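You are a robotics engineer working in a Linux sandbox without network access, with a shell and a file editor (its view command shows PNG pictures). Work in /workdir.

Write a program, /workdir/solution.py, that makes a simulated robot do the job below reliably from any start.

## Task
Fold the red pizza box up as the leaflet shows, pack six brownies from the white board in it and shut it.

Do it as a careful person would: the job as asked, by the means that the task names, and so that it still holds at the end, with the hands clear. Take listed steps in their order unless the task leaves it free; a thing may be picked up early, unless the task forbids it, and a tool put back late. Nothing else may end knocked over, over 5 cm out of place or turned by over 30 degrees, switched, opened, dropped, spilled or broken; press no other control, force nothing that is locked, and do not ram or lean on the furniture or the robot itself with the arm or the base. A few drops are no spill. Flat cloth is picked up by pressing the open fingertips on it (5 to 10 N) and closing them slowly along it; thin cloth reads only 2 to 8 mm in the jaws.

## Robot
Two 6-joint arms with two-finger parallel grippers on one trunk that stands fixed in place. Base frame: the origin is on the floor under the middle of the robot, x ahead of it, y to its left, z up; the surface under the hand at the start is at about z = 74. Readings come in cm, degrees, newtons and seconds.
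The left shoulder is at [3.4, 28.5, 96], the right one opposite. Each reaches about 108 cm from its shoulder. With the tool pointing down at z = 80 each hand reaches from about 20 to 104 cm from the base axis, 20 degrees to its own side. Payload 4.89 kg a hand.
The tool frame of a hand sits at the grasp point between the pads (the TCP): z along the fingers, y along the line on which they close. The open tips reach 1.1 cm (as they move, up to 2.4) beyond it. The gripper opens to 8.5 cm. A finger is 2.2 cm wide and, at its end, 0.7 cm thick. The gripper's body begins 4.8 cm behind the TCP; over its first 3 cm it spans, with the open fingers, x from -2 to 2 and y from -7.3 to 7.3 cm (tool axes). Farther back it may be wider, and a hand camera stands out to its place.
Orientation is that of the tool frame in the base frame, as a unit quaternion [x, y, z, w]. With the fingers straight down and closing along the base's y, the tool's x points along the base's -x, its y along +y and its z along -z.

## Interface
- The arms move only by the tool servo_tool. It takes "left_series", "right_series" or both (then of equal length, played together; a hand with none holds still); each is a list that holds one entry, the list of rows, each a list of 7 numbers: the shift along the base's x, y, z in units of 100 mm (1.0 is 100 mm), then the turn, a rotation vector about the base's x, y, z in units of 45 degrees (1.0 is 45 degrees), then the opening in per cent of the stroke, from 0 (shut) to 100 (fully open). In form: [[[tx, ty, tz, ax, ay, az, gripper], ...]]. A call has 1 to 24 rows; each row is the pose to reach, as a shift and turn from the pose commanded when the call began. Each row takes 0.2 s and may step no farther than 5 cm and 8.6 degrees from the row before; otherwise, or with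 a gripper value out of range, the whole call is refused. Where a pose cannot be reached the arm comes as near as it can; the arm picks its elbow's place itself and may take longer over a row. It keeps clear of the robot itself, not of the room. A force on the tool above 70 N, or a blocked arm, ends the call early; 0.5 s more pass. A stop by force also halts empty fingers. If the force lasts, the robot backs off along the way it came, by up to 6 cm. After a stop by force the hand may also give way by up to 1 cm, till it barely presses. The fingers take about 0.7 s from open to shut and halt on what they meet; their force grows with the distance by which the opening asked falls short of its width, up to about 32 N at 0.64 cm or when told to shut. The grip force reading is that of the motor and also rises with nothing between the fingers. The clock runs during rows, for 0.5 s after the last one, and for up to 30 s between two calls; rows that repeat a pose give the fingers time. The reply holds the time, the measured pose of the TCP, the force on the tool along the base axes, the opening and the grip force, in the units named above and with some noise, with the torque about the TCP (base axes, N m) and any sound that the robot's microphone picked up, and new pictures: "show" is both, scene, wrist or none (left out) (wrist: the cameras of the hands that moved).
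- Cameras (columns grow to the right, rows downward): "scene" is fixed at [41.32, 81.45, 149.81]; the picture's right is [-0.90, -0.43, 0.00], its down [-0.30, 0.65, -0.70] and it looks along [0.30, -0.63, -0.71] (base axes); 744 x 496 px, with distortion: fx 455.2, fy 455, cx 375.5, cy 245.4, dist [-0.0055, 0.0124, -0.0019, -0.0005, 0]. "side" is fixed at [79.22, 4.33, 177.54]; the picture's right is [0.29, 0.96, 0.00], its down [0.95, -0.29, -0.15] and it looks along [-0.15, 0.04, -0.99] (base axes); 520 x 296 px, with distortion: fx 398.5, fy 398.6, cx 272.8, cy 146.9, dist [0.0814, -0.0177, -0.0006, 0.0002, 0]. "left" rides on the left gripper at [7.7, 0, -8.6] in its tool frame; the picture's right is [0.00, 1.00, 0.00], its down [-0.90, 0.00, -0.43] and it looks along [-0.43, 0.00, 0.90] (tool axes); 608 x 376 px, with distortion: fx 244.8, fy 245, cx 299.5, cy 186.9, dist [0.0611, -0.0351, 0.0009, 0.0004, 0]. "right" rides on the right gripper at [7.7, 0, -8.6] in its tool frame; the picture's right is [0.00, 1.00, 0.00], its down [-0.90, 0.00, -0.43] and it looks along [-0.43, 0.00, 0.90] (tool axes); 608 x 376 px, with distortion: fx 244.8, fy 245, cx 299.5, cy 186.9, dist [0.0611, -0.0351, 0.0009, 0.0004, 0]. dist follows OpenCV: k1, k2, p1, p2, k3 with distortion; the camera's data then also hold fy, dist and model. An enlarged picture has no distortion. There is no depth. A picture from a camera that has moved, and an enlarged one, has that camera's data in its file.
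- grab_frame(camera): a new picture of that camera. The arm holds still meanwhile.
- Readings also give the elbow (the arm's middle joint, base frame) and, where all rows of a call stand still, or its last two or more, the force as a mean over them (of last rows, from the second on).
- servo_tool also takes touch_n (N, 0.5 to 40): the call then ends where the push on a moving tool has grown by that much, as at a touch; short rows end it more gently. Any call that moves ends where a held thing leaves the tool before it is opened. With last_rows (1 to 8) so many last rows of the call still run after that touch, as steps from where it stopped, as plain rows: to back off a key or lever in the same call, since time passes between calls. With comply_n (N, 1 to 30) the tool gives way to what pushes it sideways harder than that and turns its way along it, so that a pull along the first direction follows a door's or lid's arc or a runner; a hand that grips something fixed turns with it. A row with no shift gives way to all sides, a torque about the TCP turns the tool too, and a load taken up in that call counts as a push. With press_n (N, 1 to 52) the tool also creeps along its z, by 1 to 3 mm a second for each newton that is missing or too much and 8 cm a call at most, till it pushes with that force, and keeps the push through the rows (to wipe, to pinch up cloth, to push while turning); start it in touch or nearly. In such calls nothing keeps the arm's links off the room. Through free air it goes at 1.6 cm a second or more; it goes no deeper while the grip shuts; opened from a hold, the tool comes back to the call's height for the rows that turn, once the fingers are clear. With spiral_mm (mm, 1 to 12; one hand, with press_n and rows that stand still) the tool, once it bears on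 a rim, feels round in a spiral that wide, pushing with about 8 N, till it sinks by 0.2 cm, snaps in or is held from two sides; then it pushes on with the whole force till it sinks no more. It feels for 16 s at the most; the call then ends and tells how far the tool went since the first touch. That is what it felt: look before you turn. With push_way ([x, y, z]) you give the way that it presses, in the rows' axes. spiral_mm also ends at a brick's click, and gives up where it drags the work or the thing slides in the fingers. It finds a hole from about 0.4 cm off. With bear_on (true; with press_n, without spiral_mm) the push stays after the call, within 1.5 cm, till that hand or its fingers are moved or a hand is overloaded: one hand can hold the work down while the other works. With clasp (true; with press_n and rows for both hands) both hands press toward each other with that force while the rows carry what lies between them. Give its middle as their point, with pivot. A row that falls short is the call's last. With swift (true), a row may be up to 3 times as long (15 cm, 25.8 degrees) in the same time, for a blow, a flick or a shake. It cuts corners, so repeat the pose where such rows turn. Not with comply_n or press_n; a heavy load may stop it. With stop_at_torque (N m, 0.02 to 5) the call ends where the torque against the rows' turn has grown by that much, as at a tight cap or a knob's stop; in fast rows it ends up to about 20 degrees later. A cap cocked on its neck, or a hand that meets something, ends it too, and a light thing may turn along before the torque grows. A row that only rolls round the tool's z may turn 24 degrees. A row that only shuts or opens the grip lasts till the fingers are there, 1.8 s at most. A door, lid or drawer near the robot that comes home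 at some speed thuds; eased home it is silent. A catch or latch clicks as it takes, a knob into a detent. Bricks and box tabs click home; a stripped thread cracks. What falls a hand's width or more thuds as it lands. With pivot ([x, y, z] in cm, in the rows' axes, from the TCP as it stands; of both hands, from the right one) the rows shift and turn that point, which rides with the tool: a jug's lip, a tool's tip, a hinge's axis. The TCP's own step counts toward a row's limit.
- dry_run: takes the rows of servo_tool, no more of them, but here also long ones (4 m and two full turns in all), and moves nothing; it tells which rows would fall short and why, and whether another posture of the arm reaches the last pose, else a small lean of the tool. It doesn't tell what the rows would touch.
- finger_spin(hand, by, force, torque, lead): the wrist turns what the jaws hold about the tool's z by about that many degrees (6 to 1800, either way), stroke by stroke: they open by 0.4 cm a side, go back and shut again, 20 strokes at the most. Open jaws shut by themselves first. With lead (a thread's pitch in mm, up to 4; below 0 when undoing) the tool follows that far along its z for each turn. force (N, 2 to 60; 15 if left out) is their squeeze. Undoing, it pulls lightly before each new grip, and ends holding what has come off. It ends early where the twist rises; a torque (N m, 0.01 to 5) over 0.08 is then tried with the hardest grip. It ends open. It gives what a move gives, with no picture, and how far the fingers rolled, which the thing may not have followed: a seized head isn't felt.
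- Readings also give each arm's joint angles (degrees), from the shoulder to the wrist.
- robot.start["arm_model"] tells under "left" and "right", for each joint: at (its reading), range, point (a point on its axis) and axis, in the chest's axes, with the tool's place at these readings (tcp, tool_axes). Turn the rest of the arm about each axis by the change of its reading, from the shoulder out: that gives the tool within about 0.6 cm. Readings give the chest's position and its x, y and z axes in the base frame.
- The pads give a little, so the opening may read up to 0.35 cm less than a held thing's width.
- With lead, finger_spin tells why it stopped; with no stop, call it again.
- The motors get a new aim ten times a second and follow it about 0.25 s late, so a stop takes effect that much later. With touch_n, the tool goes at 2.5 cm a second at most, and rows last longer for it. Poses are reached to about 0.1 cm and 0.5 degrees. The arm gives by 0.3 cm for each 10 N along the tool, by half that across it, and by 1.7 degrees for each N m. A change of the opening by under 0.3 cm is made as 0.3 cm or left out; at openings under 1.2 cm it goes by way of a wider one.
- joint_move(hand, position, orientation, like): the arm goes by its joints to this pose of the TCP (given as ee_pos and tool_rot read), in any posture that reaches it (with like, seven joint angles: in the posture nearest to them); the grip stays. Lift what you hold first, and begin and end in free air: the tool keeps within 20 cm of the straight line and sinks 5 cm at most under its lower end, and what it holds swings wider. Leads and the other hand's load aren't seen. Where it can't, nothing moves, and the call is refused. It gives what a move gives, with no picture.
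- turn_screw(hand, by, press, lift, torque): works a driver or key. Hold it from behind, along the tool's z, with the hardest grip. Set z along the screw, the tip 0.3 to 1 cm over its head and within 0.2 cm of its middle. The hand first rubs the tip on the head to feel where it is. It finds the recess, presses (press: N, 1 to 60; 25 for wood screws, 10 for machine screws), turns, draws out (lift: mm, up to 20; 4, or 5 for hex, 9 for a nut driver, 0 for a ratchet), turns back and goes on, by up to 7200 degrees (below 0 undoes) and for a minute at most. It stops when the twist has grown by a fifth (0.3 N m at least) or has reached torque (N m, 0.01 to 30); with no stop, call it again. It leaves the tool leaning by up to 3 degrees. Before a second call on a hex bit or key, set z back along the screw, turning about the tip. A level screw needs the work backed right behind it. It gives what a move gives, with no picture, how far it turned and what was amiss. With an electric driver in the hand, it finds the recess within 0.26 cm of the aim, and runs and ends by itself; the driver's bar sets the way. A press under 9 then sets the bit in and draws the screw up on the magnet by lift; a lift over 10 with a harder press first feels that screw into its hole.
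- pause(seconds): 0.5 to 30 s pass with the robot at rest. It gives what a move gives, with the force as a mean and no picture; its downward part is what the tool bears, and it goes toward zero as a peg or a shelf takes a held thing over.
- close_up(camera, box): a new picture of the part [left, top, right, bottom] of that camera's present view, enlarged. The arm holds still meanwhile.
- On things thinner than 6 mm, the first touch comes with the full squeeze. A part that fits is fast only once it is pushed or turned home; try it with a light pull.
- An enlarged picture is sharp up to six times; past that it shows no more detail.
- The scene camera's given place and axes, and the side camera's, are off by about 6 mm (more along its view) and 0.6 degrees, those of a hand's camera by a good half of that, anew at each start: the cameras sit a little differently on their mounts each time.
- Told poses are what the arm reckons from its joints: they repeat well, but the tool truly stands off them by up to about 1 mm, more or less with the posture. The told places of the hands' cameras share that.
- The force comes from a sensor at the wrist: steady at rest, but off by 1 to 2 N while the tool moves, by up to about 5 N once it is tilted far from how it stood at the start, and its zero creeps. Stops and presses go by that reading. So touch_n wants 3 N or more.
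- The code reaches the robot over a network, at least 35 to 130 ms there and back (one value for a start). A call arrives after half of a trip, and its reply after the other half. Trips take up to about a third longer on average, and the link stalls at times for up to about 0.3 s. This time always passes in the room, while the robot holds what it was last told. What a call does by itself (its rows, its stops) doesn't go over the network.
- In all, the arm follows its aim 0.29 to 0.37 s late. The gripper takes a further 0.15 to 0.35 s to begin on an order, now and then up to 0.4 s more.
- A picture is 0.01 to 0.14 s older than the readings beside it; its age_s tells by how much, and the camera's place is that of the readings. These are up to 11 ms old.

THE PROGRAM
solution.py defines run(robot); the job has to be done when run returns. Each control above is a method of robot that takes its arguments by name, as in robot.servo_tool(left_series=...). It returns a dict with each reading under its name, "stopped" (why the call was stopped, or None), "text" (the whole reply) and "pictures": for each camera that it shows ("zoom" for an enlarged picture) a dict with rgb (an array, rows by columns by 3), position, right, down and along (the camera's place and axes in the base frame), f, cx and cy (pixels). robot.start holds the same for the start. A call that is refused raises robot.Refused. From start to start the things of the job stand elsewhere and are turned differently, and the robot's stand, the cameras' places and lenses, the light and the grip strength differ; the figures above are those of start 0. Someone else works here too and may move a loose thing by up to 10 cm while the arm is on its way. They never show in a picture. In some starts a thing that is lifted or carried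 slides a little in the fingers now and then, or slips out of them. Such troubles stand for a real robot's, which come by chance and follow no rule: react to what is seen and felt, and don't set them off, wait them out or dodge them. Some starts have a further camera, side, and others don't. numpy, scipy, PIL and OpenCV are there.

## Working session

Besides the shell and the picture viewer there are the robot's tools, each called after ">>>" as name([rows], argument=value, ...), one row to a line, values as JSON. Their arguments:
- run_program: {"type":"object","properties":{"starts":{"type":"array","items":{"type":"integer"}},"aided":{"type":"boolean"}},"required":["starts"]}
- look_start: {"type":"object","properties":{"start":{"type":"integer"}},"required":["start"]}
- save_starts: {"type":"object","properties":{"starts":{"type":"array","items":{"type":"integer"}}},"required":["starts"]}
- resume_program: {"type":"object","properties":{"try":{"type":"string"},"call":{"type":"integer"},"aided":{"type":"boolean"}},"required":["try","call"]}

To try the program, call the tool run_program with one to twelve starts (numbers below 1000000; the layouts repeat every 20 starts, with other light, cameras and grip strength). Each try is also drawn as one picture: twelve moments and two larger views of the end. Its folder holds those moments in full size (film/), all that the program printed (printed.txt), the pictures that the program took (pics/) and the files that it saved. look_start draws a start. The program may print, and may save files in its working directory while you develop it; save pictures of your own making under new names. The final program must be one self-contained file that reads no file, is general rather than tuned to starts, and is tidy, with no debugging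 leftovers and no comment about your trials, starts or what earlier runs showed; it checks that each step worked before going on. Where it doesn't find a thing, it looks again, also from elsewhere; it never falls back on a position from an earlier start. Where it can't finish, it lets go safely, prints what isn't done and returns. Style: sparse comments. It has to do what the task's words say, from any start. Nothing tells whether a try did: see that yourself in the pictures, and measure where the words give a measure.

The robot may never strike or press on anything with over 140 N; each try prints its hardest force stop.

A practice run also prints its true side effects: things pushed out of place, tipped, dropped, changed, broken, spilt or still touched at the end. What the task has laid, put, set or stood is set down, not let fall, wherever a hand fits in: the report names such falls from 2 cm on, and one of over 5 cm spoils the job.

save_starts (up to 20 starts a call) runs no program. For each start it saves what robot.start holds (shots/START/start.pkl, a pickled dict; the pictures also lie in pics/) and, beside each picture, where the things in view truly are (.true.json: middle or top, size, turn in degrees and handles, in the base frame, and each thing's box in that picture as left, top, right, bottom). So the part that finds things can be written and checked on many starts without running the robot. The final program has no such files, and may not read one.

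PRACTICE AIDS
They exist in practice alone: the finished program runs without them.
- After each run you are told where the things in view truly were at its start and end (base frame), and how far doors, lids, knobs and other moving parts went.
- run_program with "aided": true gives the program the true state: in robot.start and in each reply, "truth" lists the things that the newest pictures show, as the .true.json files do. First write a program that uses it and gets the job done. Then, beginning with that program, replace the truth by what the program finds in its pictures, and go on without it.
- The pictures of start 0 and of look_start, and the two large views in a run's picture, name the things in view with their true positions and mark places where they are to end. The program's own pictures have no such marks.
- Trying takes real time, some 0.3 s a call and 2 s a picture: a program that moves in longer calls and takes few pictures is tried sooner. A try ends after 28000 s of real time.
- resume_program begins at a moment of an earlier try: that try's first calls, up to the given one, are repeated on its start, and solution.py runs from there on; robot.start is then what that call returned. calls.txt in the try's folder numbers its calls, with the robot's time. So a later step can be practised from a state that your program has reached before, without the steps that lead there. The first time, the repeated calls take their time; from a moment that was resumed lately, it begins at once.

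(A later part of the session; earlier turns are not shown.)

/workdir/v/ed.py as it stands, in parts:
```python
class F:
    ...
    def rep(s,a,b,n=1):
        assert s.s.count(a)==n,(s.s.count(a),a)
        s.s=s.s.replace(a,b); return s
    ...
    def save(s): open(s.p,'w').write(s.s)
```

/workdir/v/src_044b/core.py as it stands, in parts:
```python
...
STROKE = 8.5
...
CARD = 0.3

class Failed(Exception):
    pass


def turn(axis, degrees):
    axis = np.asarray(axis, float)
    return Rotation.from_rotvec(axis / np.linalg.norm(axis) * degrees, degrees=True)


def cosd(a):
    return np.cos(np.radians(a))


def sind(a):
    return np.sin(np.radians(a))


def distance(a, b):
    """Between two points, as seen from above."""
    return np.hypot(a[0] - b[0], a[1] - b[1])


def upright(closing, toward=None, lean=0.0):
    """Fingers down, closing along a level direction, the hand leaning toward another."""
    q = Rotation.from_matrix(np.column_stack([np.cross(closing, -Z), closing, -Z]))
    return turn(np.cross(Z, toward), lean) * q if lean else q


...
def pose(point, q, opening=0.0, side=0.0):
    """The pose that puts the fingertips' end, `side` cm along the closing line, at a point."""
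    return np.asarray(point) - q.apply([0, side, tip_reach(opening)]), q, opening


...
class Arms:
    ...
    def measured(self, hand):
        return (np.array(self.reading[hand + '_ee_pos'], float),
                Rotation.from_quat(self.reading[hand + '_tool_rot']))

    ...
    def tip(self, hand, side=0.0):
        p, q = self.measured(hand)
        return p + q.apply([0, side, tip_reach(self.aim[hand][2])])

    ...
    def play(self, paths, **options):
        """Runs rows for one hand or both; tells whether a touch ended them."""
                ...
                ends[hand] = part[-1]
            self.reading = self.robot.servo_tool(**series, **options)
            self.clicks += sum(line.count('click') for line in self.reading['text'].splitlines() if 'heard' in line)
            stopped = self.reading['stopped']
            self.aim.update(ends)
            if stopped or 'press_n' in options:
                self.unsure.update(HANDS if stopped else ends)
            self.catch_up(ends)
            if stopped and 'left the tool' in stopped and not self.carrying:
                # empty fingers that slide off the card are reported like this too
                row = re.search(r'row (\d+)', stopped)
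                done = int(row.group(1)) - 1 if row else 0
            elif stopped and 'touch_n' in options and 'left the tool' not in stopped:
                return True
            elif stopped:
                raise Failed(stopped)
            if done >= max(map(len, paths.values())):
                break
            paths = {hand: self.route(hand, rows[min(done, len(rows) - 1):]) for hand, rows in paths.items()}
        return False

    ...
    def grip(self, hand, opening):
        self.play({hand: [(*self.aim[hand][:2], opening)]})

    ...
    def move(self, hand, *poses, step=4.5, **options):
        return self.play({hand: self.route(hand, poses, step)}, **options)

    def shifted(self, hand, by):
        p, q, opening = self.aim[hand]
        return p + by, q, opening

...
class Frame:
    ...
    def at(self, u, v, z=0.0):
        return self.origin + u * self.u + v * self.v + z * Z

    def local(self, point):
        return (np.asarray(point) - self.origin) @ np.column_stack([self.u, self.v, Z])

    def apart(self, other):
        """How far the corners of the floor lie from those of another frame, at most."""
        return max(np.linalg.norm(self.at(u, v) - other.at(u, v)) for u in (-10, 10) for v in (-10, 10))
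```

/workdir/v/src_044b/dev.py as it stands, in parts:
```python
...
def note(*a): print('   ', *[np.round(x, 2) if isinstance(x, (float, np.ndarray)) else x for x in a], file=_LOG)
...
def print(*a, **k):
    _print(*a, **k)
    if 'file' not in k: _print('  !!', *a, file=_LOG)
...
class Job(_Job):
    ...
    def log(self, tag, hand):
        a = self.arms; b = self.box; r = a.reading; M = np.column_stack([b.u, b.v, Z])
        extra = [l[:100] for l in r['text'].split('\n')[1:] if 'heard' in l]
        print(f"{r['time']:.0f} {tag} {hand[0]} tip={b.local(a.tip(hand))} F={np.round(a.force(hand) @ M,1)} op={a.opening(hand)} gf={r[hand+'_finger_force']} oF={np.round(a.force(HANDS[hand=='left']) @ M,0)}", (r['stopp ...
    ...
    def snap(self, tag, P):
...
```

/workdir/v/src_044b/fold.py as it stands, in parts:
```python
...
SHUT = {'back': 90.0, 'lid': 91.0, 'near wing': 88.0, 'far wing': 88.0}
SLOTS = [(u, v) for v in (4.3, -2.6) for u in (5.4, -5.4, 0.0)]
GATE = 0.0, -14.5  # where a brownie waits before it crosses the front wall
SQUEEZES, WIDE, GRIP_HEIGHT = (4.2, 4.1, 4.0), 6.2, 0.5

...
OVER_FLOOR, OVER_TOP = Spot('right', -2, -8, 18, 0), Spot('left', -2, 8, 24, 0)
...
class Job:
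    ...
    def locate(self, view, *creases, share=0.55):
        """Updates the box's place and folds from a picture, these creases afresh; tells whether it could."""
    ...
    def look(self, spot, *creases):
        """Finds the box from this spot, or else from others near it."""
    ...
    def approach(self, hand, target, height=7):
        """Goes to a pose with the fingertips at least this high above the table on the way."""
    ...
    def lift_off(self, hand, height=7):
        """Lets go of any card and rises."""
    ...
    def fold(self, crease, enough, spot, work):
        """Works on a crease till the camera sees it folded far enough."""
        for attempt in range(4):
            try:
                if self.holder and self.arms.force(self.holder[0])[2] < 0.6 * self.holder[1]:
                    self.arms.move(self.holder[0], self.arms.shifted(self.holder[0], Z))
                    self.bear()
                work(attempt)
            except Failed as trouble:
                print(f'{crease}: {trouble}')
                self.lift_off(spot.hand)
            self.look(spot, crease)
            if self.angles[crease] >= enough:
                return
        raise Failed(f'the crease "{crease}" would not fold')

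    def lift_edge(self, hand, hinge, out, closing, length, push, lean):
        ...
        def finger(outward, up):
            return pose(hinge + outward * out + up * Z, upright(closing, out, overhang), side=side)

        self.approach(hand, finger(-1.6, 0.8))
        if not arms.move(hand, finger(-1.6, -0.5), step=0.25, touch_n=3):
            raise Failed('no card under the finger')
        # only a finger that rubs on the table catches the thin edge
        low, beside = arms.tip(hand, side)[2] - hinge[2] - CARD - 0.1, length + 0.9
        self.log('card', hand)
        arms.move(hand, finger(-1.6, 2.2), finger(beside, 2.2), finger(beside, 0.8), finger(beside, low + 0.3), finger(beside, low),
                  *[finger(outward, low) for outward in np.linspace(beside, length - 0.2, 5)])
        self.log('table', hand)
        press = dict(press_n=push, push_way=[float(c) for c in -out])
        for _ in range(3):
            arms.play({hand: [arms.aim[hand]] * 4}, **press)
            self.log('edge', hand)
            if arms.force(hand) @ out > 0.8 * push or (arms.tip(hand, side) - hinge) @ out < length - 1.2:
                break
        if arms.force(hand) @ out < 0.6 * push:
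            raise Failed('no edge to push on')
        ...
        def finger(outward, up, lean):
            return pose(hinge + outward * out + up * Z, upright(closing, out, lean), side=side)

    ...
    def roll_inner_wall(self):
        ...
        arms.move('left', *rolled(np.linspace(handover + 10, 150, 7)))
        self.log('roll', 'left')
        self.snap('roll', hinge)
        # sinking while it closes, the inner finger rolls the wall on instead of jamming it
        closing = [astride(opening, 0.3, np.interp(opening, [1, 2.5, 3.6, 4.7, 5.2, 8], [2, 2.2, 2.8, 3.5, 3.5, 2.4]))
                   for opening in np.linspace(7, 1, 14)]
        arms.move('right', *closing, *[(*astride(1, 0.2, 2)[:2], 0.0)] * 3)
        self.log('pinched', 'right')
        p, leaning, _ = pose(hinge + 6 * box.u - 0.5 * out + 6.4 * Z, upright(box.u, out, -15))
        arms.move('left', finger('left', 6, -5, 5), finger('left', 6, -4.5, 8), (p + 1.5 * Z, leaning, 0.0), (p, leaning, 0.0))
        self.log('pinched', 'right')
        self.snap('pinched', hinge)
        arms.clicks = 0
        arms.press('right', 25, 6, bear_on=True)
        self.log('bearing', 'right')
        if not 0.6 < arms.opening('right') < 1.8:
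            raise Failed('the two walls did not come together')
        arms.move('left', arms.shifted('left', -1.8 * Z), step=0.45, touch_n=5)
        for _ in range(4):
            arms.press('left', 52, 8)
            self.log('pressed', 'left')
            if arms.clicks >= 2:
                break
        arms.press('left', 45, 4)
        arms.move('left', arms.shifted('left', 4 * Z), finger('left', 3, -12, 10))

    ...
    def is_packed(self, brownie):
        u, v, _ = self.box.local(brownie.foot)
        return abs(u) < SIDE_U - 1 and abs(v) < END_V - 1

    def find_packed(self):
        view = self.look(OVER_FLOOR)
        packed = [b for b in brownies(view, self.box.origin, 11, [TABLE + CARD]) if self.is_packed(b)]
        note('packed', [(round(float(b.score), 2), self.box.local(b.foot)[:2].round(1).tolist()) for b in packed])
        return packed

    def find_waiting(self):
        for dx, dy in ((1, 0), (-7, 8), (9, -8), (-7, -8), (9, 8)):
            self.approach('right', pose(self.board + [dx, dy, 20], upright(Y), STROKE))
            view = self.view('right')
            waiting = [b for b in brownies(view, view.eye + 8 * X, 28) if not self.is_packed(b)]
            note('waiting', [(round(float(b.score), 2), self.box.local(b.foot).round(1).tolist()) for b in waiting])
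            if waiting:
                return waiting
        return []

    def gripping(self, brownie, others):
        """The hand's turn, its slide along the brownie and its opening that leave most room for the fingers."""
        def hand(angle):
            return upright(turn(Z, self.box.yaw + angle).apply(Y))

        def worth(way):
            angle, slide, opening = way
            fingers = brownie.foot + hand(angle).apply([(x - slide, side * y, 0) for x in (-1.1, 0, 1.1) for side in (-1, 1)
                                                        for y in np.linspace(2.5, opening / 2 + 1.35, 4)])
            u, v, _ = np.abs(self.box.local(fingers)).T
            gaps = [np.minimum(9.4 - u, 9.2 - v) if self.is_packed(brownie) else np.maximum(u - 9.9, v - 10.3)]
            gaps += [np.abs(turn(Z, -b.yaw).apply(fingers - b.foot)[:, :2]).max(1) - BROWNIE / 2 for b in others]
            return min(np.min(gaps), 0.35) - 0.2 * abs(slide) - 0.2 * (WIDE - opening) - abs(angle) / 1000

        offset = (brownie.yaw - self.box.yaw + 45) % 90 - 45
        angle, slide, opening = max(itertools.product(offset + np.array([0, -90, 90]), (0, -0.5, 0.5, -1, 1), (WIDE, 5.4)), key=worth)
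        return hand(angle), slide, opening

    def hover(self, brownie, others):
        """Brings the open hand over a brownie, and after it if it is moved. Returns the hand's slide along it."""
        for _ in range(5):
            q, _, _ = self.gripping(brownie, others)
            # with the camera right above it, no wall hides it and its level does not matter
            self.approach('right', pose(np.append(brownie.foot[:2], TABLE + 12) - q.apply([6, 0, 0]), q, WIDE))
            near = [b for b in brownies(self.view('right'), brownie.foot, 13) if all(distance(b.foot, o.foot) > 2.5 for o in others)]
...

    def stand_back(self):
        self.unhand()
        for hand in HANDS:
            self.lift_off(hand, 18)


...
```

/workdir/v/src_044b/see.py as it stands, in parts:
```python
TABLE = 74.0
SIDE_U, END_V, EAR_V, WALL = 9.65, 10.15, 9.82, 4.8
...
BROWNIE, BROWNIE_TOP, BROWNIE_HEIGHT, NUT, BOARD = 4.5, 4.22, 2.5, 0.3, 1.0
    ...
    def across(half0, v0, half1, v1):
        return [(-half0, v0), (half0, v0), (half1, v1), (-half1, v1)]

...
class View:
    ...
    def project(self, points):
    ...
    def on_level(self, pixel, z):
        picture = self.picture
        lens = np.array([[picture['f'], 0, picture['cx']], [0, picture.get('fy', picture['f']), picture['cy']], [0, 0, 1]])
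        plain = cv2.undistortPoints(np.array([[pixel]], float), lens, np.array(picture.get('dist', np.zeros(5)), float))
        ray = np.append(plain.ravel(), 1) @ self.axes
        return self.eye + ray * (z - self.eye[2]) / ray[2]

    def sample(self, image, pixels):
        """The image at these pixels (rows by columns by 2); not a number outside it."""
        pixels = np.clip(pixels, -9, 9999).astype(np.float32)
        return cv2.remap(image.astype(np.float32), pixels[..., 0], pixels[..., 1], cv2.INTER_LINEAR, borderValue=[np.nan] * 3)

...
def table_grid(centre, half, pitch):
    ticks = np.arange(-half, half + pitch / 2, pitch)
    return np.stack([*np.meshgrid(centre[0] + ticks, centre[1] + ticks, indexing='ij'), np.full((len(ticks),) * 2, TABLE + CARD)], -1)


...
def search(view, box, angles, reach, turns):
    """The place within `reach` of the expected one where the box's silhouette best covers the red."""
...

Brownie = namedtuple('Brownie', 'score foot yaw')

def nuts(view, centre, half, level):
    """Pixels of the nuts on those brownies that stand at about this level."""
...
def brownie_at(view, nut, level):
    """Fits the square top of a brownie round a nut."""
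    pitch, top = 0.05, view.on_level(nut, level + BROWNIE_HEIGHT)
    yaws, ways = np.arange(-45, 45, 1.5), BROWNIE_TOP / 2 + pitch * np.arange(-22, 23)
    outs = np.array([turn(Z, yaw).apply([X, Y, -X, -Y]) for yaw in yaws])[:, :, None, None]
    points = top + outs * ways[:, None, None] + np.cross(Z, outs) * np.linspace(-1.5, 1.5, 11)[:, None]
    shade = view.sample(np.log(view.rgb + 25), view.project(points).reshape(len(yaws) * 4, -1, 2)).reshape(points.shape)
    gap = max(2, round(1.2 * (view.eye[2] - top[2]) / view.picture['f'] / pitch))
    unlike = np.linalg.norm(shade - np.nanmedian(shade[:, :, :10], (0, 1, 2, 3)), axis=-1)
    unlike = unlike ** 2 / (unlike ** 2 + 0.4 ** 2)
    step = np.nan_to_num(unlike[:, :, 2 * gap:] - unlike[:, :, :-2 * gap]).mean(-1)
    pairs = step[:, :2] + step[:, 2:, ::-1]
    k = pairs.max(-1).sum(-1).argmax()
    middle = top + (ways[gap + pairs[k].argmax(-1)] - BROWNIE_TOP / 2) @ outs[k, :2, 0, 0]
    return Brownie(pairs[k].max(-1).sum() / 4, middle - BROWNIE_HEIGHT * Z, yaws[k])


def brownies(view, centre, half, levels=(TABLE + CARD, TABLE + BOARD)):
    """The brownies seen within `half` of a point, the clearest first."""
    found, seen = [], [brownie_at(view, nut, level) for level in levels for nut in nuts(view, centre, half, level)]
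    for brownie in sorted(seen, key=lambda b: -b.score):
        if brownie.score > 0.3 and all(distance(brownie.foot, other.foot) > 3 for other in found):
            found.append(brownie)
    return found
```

```bash
cd /workdir && cat v/ed.py && cat > /tmp/e.py <<'EOF'
import sys; sys.path.insert(0,'v')
from ed import F
c = F('core.py')
c.rep('''class Failed(Exception):
    pass
''','''class Failed(Exception):
    pass


class Slipped(Failed):
    pass
''')
c.rep('''            if stopped and 'left the tool' in stopped and not self.carrying:
                # empty fingers that slide off the card are reported like this too
                row = re.search(r'row (\\d+)', stopped)
                done = int(row.group(1)) - 1 if row else 0
            elif stopped and 'touch_n' in options and 'left the tool' not in stopped:
                return True
''','''            if stopped and 'left the tool' in stopped:
                if self.carrying:
                    raise Slipped(stopped)
                # empty fingers that slide off the card are reported like this too
                row = re.search(r'row (\\d+)', stopped)
                done = int(row.group(1)) - 1 if row else 0
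            elif stopped and 'touch_n' in options:
                return True
''')
c.save()

s = F('see.py')
s.rep("Brownie = namedtuple('Brownie', 'score foot yaw')", "Brownie = namedtuple('Brownie', 'score foot yaw face')  # the face that is up: top, side or bottom")
s.rep("middle - BROWNIE_HEIGHT * Z, yaws[k])", "middle - BROWNIE_HEIGHT * Z, yaws[k], 'top')")
s.rep('''def brownies(view, centre, half, levels=(TABLE + CARD, TABLE + BOARD)):
    """The brownies seen within `half` of a point, the clearest first."""''','''def brownies(view, centre, half, levels=(TABLE + CARD, TABLE + BOARD)):
    """The brownies seen nut up within `half` of a point, the clearest first."""''')
s.rep('''            found.append(brownie)
    return found
''','''            found.append(brownie)
    return found


def overturned(view, centre, half, known):
    """The brownies that show no nut: dark brown oblongs other than the known ones."""
    r, g, b = (view.rgb / np.percentile(view.rgb, 95, (0, 1))).transpose(2, 0, 1)
    brown = ((g > 0.52 * r) & (g < 0.85 * r) & (b > 0.76 * g) & (g < 0.5)).astype(np.uint8)
    for brownie in known:
        corners = turn(Z, brownie.yaw).apply(list(itertools.product((-2.45, 2.45), (-2.45, 2.45), (-0.5, 2.7))))
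        cv2.fillConvexPoly(brown, cv2.convexHull(view.project(brownie.foot + corners).round().astype(np.int32)), 0)
    pitch, found = 0.1, []
    grid = table_grid(centre, half, pitch)
    brown = (view.sample(brown, view.project(grid + 2.7 * Z)) > 0.5).astype(np.uint8)
    brown = cv2.morphologyEx(brown, cv2.MORPH_OPEN, np.ones((5, 5), np.uint8))
    for outline in cv2.findContours(brown.T.copy(), cv2.RETR_EXTERNAL, cv2.CHAIN_APPROX_NONE)[0]:
        middle, sizes, yaw = cv2.minAreaRect(outline)
        short, long = pitch * np.sort(sizes)
        fill = cv2.contourArea(outline) * pitch ** 2 / max(short * long, 1)
        if short > 2 and 3.8 < long < 7 and fill > 0.75:
            foot = grid[0, 0] + pitch * np.append(middle, 0)
            found.append(Brownie(fill, foot, yaw + 90 * (sizes[0] > sizes[1]), 'side' if short < 3.7 else 'bottom'))
    return found
''')
s.save()

f = F('fold.py')
f.rep("SQUEEZES, WIDE, GRIP_HEIGHT = (4.2, 4.1, 4.0), 6.2, 0.5", "SQUEEZES, WIDE, GRIP_HEIGHT = (4.15, 4.05), 6.2, 0.5")
f.rep('''        for attempt in range(4):
            try:
                if self.holder and''','''        for attempt in range(6):
            try:
                if self.holder and''')
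f.rep('''        arms.move(hand, finger(-1.6, 2.2), finger(beside, 2.2), finger(beside, 0.8), finger(beside, low + 0.3), finger(beside, low),
                  *[finger(outward, low) for outward in np.linspace(beside, length - 0.2, 5)])
''','''        arms.move(hand, finger(-1.6, 2.2), finger(beside, 2.2), finger(beside, 0.8), finger(beside, low + 0.3), finger(beside, low))
        if arms.move(hand, finger(length - 0.2, low), step=0.28, touch_n=30):
            raise Failed('the finger jammed')
''')
f.rep("p, leaning, _ = pose(hinge + 6 * box.u - 0.5 * out + 6.4 * Z, upright(box.u, out, -15))",
      "p, leaning, _ = pose(hinge + 5.6 * box.u - 0.5 * out + 6.4 * Z, turn(box.v, 6) * upright(box.u, out, -15))")
f.rep("            if arms.clicks >= 2:\n", "            if arms.clicks >= 2 and arms.tip('left')[2] < TABLE + WALL + 0.3:\n")
i = f.s.index("    def find_packed(self):"); j = f.s.index("    def stand_back(self):")
f.s = f.s[:i] + '''    def find_packed(self):
        view = self.look(OVER_FLOOR)
        seen = brownies(view, self.box.origin, 11, [TABLE + CARD])
        packed = list(filter(self.is_packed, seen + overturned(view, self.box.origin, 11, seen)))
        note('packed', [(round(float(b.score), 2), b.face, self.box.local(b.foot)[:2].round(1).tolist()) for b in packed])
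        return packed

    def find_waiting(self, count):
        """The brownies outside the box, of which there should be this many; the nearest first."""
        gate, waiting = self.box.at(*GATE), []
        for dx, dy in ((1, 0), (-7, 8), (9, -8), (-7, -8), (9, 8)) if count > 0 else ():
            self.approach('right', pose(self.board + [dx, dy, 20], upright(Y), STROKE))
            view = self.view('right')
            seen = brownies(view, view.eye + 8 * X, 28)
            waiting = [b for b in seen if not self.is_packed(b)]
            if len(waiting) < count:
                waiting += [b for b in overturned(view, (self.board + gate) / 2, 18, seen)
                            if not self.is_packed(b) and min(distance(b.foot, p) for p in (self.board, gate)) < 12]
            note('waiting', [(round(float(b.score), 2), b.face, self.box.local(b.foot).round(1).tolist()) for b in waiting])
            if waiting:
                break
        return sorted(waiting, key=lambda b: distance(b.foot, gate))

    def gripping(self, brownie, others):
        """The hand's turn, its slide along the brownie and its opening that leave most room for the fingers."""
        def hand(angle):
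            return upright(turn(Z, self.box.yaw + angle).apply(Y))

        def worth(way):
            angle, slide, opening = way
            fingers = brownie.foot + hand(angle).apply([(x - slide, side * y, 0) for x in (-1.1, 0, 1.1) for side in (-1, 1)
                                                        for y in np.linspace(2.5, opening / 2 + 1.35, 4)])
            u, v, _ = np.abs(self.box.local(fingers)).T
            gaps = [np.minimum(9.4 - u, 9.2 - v) if self.is_packed(brownie) else np.maximum(u - 9.9, v - 10.3)]
            gaps += [np.abs(turn(Z, -b.yaw).apply(fingers - b.foot)[:, :2]).max(1) - BROWNIE / 2 for b in others]
            return min(np.min(gaps), 0.35) - 0.2 * abs(slide) - 0.2 * (WIDE - opening) - abs(angle) / 1000

        period, turns = {'top': (90, [0, -90, 90]), 'side': (180, [0]), 'bottom': (90, [0, 90])}[brownie.face]
        angles = (brownie.yaw - self.box.yaw + 45) % period - 45 + np.array(turns)
        angle, slide, opening = max(itertools.product(angles, (0, -0.5, 0.5, -1, 1), (WIDE, 5.4)), key=worth)
        return hand(angle), slide, opening

    def hover(self, brownie, others):
        """Brings the open hand over a brownie, and after it if it is moved. Returns it and the hand's slide along it."""
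        for _ in range(5):
            q, _, _ = self.gripping(brownie, others)
            # with the camera right above it, no wall hides it and its level does not matter
            self.approach('right', pose(np.append(brownie.foot[:2], TABLE + 12) - q.apply([6, 0, 0]), q, WIDE))
            view = self.view('right')
            near = brownies(view, brownie.foot, 13)
            near += overturned(view, brownie.foot, 7, near) if brownie.face != 'top' else []
            near = [b for b in near if all(distance(b.foot, other.foot) > 2.5 for other in others)]
            if not near:
                break
            before, brownie = brownie, min(near, key=lambda b: distance(b.foot, brownie.foot))
            note('over', brownie.score, brownie.face, brownie.foot, brownie.foot - before.foot, brownie.yaw)
            if distance(brownie.foot, before.foot) > (2 if brownie.face == 'top' else 1):
                continue
            q, slide, opening = self.gripping(brownie, others)
            self.arms.move('right', pose(np.append(brownie.foot[:2], TABLE + 7) - q.apply([slide, 0, 0]), q, opening))
            seen = self.nuts_below(self.view('right'), TABLE + BOARD / 2)
            note('hover', slide, opening, [np.round(n, 2) for n in seen if abs(n[1]) < 2])
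            if brownie.face != 'top' or any(abs(x - slide) < 1.2 and abs(y) < 0.5 for x, y in seen):
                return brownie, slide
        raise Failed('the brownie is gone')

    def nuts_below(self, view, level):
        """Where the nuts of brownies at this level appear from the right fingertips: toward the camera, and across."""
        (_, q), tip = self.arms.measured('right'), self.arms.tip('right')
        return [q.inv().apply(view.on_level(nut, level + BROWNIE_HEIGHT) - tip)[:2] for nut in nuts(view, tip, 5.5, level)]

    def nut_in_hand(self, view, slide):
        """How far toward the camera the nut between the fingers appears; it does so the more, the lower it hangs."""
        seen = self.nuts_below(view, self.arms.tip('right')[2] - GRIP_HEIGHT)
        note('nut', [np.round(n, 2) for n in seen if abs(n[1]) < 2])
        return max((x - slide for x, y in seen if abs(y) < 0.8 and -1.5 < x - slide < 3.4), default=np.inf)

    def squeeze(self, around):
        """Closes on a brownie just hard enough to hold it; `around` gives the hand's pose for an opening."""
        for opening in SQUEEZES:
            self.arms.move('right', around(5.0))
            self.arms.play({'right': [around(opening)] * 4})
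            self.log('brownie', 'right')
            if self.arms.opening('right') < 4.27:
                break
        return opening

    def pick(self):
        """Feels for what the brownie under the hand stands on, and grips it just above that. Returns that point."""
        arms = self.arms
        (_, q, wide), tip = arms.aim['right'], arms.tip('right')
        arms.move('right', pose(np.append(tip[:2], TABLE - 0.4), q, wide), step=0.5, touch_n=3)
        self.log('ground', 'right')
        ground = np.append(tip[:2], arms.tip('right')[2])
        if ground[2] > TABLE + BOARD + 0.6:
            raise Failed('no room for the fingers')
        arms.move('right', pose(ground + 0.3 * Z, q, wide))
        self.squeeze(lambda opening: pose(ground + GRIP_HEIGHT * Z, q, opening))
        return ground

    def carry(self, brownie, slide, place):
        """Takes the gripped brownie just clear of the front wall and sets it down at a point of the box's frame."""
        arms, squeeze, start = self.arms, self.arms.aim['right'][2], self.box.local(brownie.foot)[:2]
        seated, sag = min(self.nut_in_hand(self.view('right'), slide), 0.2), 0.0

        def bring(u, v, height=5.8, step=2.5, **options):
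            """Goes on after a slide in the fingers, higher by as much."""
            nonlocal sag
            for _ in range(4):
                q, slid = upright(self.box.v if brownie.face == 'top' else -self.box.u), False
                goal = pose(self.box.at(u, v, height + GRIP_HEIGHT + sag) - q.apply([slide, 0, 0]), q, squeeze)
                rise = goal[0][2] - arms.aim['right'][0][2]
                try:
                    arms.move('right', *[arms.shifted('right', up * Z) for up in (min(1, rise), rise) if rise > 0.2], goal,
                              step=step, **options)
                except Slipped:
                    note('slid', arms.reading['time'], self.box.local(arms.tip('right')))
                    slid = True
                view = self.view('right')
                lower = self.nut_in_hand(view, slide) - seated if brownie.face == 'top' else 0
                if lower > 1.3:
                    break
                sag = max(0, 1.25 * lower)
                if not slid:
                    return view
            arms.carrying = lower <= 1.3
            raise Failed('it slipped from the fingers')

        arms.carrying = True
        bring(*start if self.is_packed(brownie) or brownie.face != 'top' else GATE)
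        for _ in range(3):
            before = self.box
            if not self.locate(bring(*place[:2]), share=0.45) or self.box.apart(before) < 1.2:
                break
        bring(*place[:2], place[2] + 0.05, 0.5, touch_n=3)
        self.log('set', 'right')
        if arms.tip('right')[2] > TABLE + place[2] + GRIP_HEIGHT + sag + 1.2:
            raise Failed('something is in the way')
        arms.carrying = False
        arms.grip('right', 5.6)
        arms.move('right', arms.shifted('right', 6.5 * Z), step=3)

    def roll_over(self, place, height):
        """Turns the brownie at this place on the board, its middle this high, by a quarter toward the box."""
        def leaning(lean, up, opening, back=0.0):
            q = upright(-self.box.u, self.box.v, lean)
            return pose(self.box.at(*place) + up * Z + q.apply([0, 0, 0.6 - back]), q, opening)

        arms, low = self.arms, 3.95 - height
        arms.move('right', leaning(-28, height, WIDE, 6), leaning(-28, height, WIDE), step=1.5)
        self.snap('before', self.box.at(*place))
        squeeze = self.squeeze(lambda opening: leaning(-28, height, opening))
        arms.move('right', leaning(-28, 3.3, squeeze), leaning(50, 3.3, squeeze), leaning(50, low, squeeze), step=0.5)
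        self.log('rolled', 'right')
        self.snap('rolled', self.box.at(*place))
        arms.grip('right', WIDE)
        arms.move('right', leaning(50, low, WIDE, 6), leaning(0, 10, WIDE), step=2.5)

    def pack(self):
        def blocks(brownie, slot):
            half = BROWNIE / 2 * (abs(cosd(brownie.yaw - self.box.yaw)) + abs(sind(brownie.yaw - self.box.yaw)))
            return (np.abs(self.box.local(brownie.foot) - slot)[:2] < half + np.array([2.3, 3.4])).all()

        def seat(brownie):
            slots = [slot for slot in SLOTS if blocks(brownie, slot)]
            if brownie.face == 'top' and len(slots) == 1 and distance(brownie.foot, self.box.at(*slots[0])) < 1.5:
                return slots[0]

        def others(brownie):
            return [b for b in packed + waiting if b is not brownie]

        def places(brownie, others):
            """Where it can go: to a free slot, or else, to be turned nut up, to a free place on the board."""
            if brownie.face == 'top':
                return [slot for slot in SLOTS if not any(blocks(other, slot) for other in others)]
            return [self.box.local(point) for point in vacated
                    if self.box.local(point)[1] < -20.5 and all(distance(point, other.foot) > 6 for other in others)]

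        filled, vacated = set(), []
        for _ in range(24):
            packed = self.find_packed()
            filled &= set(map(seat, packed))
            if len(filled) == len(SLOTS):
                return
            waiting = self.find_waiting(len(SLOTS) - len(packed))
            # one that fell into the box is taken up again and set down properly
            loose = [b for b in packed + waiting if seat(b) not in filled and places(b, others(b))]
            if not loose:
                break
            try:
                brownie, slide = self.hover(loose[0], others(loose[0]))
                for place in places(brownie, others(loose[0]))[:1]:
                    vacated.append(self.pick())
                    self.carry(brownie, slide, place)
                    if brownie.face == 'top':
                        filled.add(place)
                    else:
                        self.roll_over(place, BROWNIE / 2 if brownie.face == 'side' else 1.45)
            except Failed as trouble:
                print(f'brownie: {trouble}')
                self.unhand()
        raise Failed(f'only {len(filled)} brownies are in their places')

    def unhand(self):
        """Opens the right hand, having set down in front of the box what is still in it."""
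        arms = self.arms
        (_, q, opening), carrying, arms.carrying = arms.aim['right'], arms.carrying, False
        if carrying:
            self.lift_off('right')
            arms.move('right', pose(self.box.at(*GATE, 7), q, opening), step=2.5)
            arms.move('right', pose(self.box.at(*GATE, GRIP_HEIGHT), q, opening), step=0.4, touch_n=3)
        if opening in SQUEEZES:
            arms.grip('right', 5.6)
        self.lift_off('right')

''' + f.s[j:]
f.rep("SLOTS = [(u, v) for v in", "SLOTS = [(u, v, CARD) for v in")
f.save()
EOF
python3 /tmp/e.py; cat v/mock.py | head -70
```

```text
class F:
    def __init__(s,p): s.p='/workdir/src/'+p; s.s=open(s.p).read()
    def rep(s,a,b,n=1):
        assert s.s.count(a)==n,(s.s.count(a),a)
        s.s=s.s.replace(a,b); return s
    def between(s,a,b,new):
        i=s.s.index(a); j=s.s.index(b,i) if b else len(s.s); s.s=s.s[:i]+new+s.s[j:]; return s
    def save(s): open(s.p,'w').write(s.s)
import sys,os,pickle
os.makedirs('/tmp/mock_start7',exist_ok=True); os.chdir('/tmp/mock_start7')
exec(open('/workdir/solution.py').read())
class R:
    class Refused(Exception): pass
    def __init__(s):
        s.start=pickle.load(open('/workdir/shots/7/start.pkl','rb')); s.r={k:v for k,v in s.start.items()}; s.r.update(stopped=None,text=''); s.calls=0
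    def pause(s,seconds): s.r=dict(s.r,time=s.r['time']+seconds,stopped=None,text=''); return s.r
    def servo_tool(s,**k):
        r=dict(s.r,stopped=None,text=''); s.calls+=1
        for h in HANDS:
            if h+'_series' not in k: continue
            rows=np.array(k[h+'_series'][0]); assert 1<=len(rows)<=24
            a=np.vstack([np.zeros(6),rows[:,:6]])
            assert np.linalg.norm(np.diff(a[:,:3],axis=0),axis=1).max()<=0.5,'step'
            Q=Rotation.from_rotvec(a[:,3:]*45,degrees=True); assert np.degrees((Q[1:]*Q[:-1].inv()).magnitude()).max()<=8.6,'turn'
            p,q,_=job.arms.aim[h]
            F=-np.array(k['push_way'])*k['press_n'] if 'press_n' in k else np.zeros(3)
            q=Q[-1]*q; al=q.apply(Z)
            r[h+'_ee_pos']=list(p+rows[-1,:3]*10+0.015*(F+(F@al)*al)); r[h+'_tool_rot']=list(q.as_quat()); r[h+'_opening']=max(0.0,rows[-1,6]*.085) or float(h=="right")
            r[h+'_force']=list(F); n=len(rows)
        r['time']+=0.5+0.2*n
        if 'touch_n' in k: r['stopped']='touch'
        if k.get('press_n')==52: r['text']='x\n heard: click, click'
        s.r=r; return r
    def grab_frame(s,camera): return dict(pictures={camera:s.start['pictures'][camera]})
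E={'inner':29,'front':45,'flap':100,'back':39,'lid':12}
robot=R(); job=Job(robot); job.snaps=False
def loc(view,*cs,share=0):
    for c in cs: job.angles[c]=E.get(c,90)
    return True
_h=[1]
hidden=lambda *a:np.array([job.box.at(u,v,.3) for u in (11,12,12.5) for v in (28,29,30)]) if _h and _h.pop() else []
job.locate=loc; job.view=lambda h:None
job.box=Frame(56,22,30,74); job.edge=40; job.board=np.array([60,-19,75.]); job.board_reach=-9.5
pk=[]; wt=[Brownie(1,np.array([54+8*i,-15-8*j,75.]),-5) for i in range(3) for j in range(2)]
job.find_packed=lambda:list(pk); job.find_waiting=lambda:list(wt)
def brownies(view,c,half,*a): return [Brownie(1,np.array([*c[:2],75.]),3)]
oc=job.carry; job.nuts_below=lambda *a:[np.array([0.1,0.1])]
def carry(slot,slide): oc(slot,slide); wt.pop(); pk.append(Brownie(1,job.box.at(*slot),0)); _print(slot)
job.carry=carry
orr=job.roll_inner_wall
def both():
    job.angles.update(front=50,top=12,inner=70); orr(); job.hold('left',6.5,30,20,OVER_FRONT); job.angles.update(front=45,top=6,inner=35); orr()
job.roll_inner_wall=both
ll=job.lower_lid; job.lower_lid=lambda: ll() or True
ol=job.lift_lid; job.lift_lid=lambda: ol() or True
for f in (job.fold_walls,job.fold_ears,job.raise_front,job.latch_front,job.fold_lid_flaps,job.raise_lid,job.pack,job.shut_lid,job.stand_back):
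    f(); _print(f.__name__,round(robot.r['time']),robot.calls)
```

```bash
cd /workdir && cat b.sh && wc -l src/*.py && cat src/core.py
```

```text
#!/bin/bash
cd /workdir; cat src/core.py $(ls src/see.py 2>/dev/null) src/fold.py $(ls src/fold2.py 2>/dev/null) src/dev.py src/$1.py > solution.py; python3 -m py_compile solution.py; date
  195 src/core.py
   63 src/dev.py
   31 src/e1.py
   25 src/e2.py
   25 src/e3.py
   35 src/e4.py
   38 src/e5.py
   31 src/e6.py
   31 src/e7.py
  877 src/fold.py
    1 src/m0.py
   69 src/m1.py
   13 src/m2.py
   49 src/m3.py
   14 src/p1.py
   68 src/rig0.py
  335 src/see.py
 1900 total
import itertools
import re
from collections import namedtuple

import cv2
import numpy as np
from scipy.spatial.transform import Rotation

X, Y, Z = np.eye(3)
HANDS = ('left', 'right')
STROKE = 8.5
PAD = 0.68          # thickness of a finger's end
CARD = 0.3


class Failed(Exception):
    pass


class Slipped(Failed):
    pass


def turn(axis, degrees):
    axis = np.asarray(axis, float)
    return Rotation.from_rotvec(axis / np.linalg.norm(axis) * degrees, degrees=True)


def cosd(a):
    return np.cos(np.radians(a))


def sind(a):
    return np.sin(np.radians(a))


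def distance(a, b):
    """Between two points, as seen from above."""
    return np.hypot(a[0] - b[0], a[1] - b[1])


def upright(closing, toward=None, lean=0.0):
    """Fingers down, closing along a level direction, the hand leaning toward another."""
    q = Rotation.from_matrix(np.column_stack([np.cross(closing, -Z), closing, -Z]))
    return turn(np.cross(Z, toward), lean) * q if lean else q


def tip_reach(opening):
    """How far the fingertips stand beyond the TCP."""
    return np.sqrt(5.7 ** 2 - (opening / 2 - 0.55) ** 2) - 3.28


def pose(point, q, opening=0.0, side=0.0):
    """The pose that puts the fingertips' end, `side` cm along the closing line, at a point."""
    return np.asarray(point) - q.apply([0, side, tip_reach(opening)]), q, opening


def steps(start, end, step=4.5, angle=8.2):
    (p0, q0, _), (p1, q1, opening) = start, end
    swing = (q1 * q0.inv()).as_rotvec(degrees=True)
    n = int(max(np.linalg.norm(p1 - p0) / step, np.linalg.norm(swing) / angle)) + 1
    return [(p0 + (p1 - p0) * k / n, Rotation.from_rotvec(swing * k / n, degrees=True) * q0, opening)
            for k in range(1, n + 1)]


class Arms:
    """Absolute poses (position, rotation, opening) on top of the robot's relative rows."""

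    def __init__(self, robot):
        self.robot, self.reading = robot, robot.start
        self.aim = {h: (*self.unloaded(h), min(self.opening(h), STROKE)) for h in HANDS}
        self.unsure = set(HANDS)
        self.carrying, self.clicks = False, 0

    def measured(self, hand):
        return (np.array(self.reading[hand + '_ee_pos'], float),
                Rotation.from_quat(self.reading[hand + '_tool_rot']))

    def unloaded(self, hand):
        """The pose that the arm is told: the measured one less what it gives under its load."""
        (p, q), force = self.measured(hand), self.force(hand)
        if np.linalg.norm(force) < 4:
            return p, q
        along = q.apply(Z)
        twist = Rotation.from_rotvec(-1.7 * np.array(self.reading[hand + '_torque']), degrees=True)
        return p - 0.015 * (force + (force @ along) * along), twist * q

    def opening(self, hand):
        return self.reading[hand + '_opening']

    def force(self, hand):
        return np.array(self.reading[hand + '_force'], float)

    def tip(self, hand, side=0.0):
        p, q = self.measured(hand)
        return p + q.apply([0, side, tip_reach(self.aim[hand][2])])

    def route(self, hand, poses, step=4.5):
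        rows, last = [], self.aim[hand]
        for target in poses:
            rows += steps(last, target, step)
            last = target
        return rows

    def play(self, paths, **options):
        """Runs rows for one hand or both; tells whether a touch ended them."""
        while paths:
            done, series, ends = min(24, max(map(len, paths.values()))), {}, {}
            for hand, rows in paths.items():
                part = [rows[min(k, len(rows) - 1)] for k in range(done)]
                p0, q0, _ = self.aim[hand]
                series[hand + '_series'] = [[
                    [*map(float, (p - p0) / 10), *map(float, (q * q0.inv()).as_rotvec(degrees=True) / 45),
                     float(np.clip(opening / STROKE * 100, 0, 100))] for p, q, opening in part]]
                ends[hand] = part[-1]
            self.reading = self.robot.servo_tool(**series, **options)
            self.clicks += sum(line.count('click') for line in self.reading['text'].splitlines() if 'heard' in line)
            stopped = self.reading['stopped']
            self.aim.update(ends)
            if stopped or 'press_n' in options:
                self.unsure.update(HANDS if stopped else ends)
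            self.catch_up(ends)
            if stopped and 'left the tool' in stopped:
                if self.carrying:
                    raise Slipped(stopped)
                # empty fingers that slide off the card are reported like this too
                row = re.search(r'row (\d+)', stopped)
                done = int(row.group(1)) - 1 if row else 0
            elif stopped and 'touch_n' in options:
                return True
            elif stopped:
                raise Failed(stopped)
            if done >= max(map(len, paths.values())):
                break
            paths = {hand: self.route(hand, rows[min(done, len(rows) - 1):]) for hand, rows in paths.items()}
        return False

    def catch_up(self, moved):
        """Takes over where the arms are really told to be, after a stop, a press or a pose out of reach."""
        for hand in HANDS:
            free = np.linalg.norm(self.force(hand)) < 4
            short = hand in moved and free and np.linalg.norm(self.measured(hand)[0] - self.aim[hand][0]) > 0.45
            if short and hand not in self.unsure:
                self.wait(0.5)
                short = np.linalg.norm(self.measured(hand)[0] - self.aim[hand][0]) > 0.45
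                note('SHORT' if short else 'late', hand, self.reading['time'], self.measured(hand)[0] - self.aim[hand][0], self.aim[hand][0])
            if short or hand in self.unsure:
                self.aim[hand] = (*self.unloaded(hand), self.aim[hand][2])
            if free:
                self.unsure.discard(hand)

    def together(self, *stations):
        """Both hands go through these pairs of poses, in step."""
        paths, last = {hand: [] for hand in HANDS}, self.aim
        for station in stations:
            parts = {hand: steps(last[hand], station[hand]) for hand in HANDS}
            count = max(map(len, parts.values()))
            for hand in HANDS:
                paths[hand] += parts[hand] + parts[hand][-1:] * (count - len(parts[hand]))
            last = station
        self.play(paths)

    def grip(self, hand, opening):
        self.play({hand: [(*self.aim[hand][:2], opening)]})

    def press(self, hand, newtons, rows, **options):
        self.play({hand: [self.aim[hand]] * rows}, press_n=newtons, push_way=[0, 0, -1], **options)

    def move(self, hand, *poses, step=4.5, **options):
        return self.play({hand: self.route(hand, poses, step)}, **options)

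    def shifted(self, hand, by):
        p, q, opening = self.aim[hand]
        return p + by, q, opening

    def wait(self, seconds):
        self.reading = self.robot.pause(seconds=seconds)


class Frame:
    """The box: origin under the middle of its floor, u across it, v toward the lid."""

    def __init__(self, x, y, yaw, z):
        self.origin, self.yaw = np.array([x, y, z], float), yaw
        self.u, self.v = turn(Z, yaw).apply([X, Y])

    def at(self, u, v, z=0.0):
        return self.origin + u * self.u + v * self.v + z * Z

    def local(self, point):
        return (np.asarray(point) - self.origin) @ np.column_stack([self.u, self.v, Z])

    def apart(self, other):
        """How far the corners of the floor lie from those of another frame, at most."""
        return max(np.linalg.norm(self.at(u, v) - other.at(u, v)) for u in (-10, 10) for v in (-10, 10))
```

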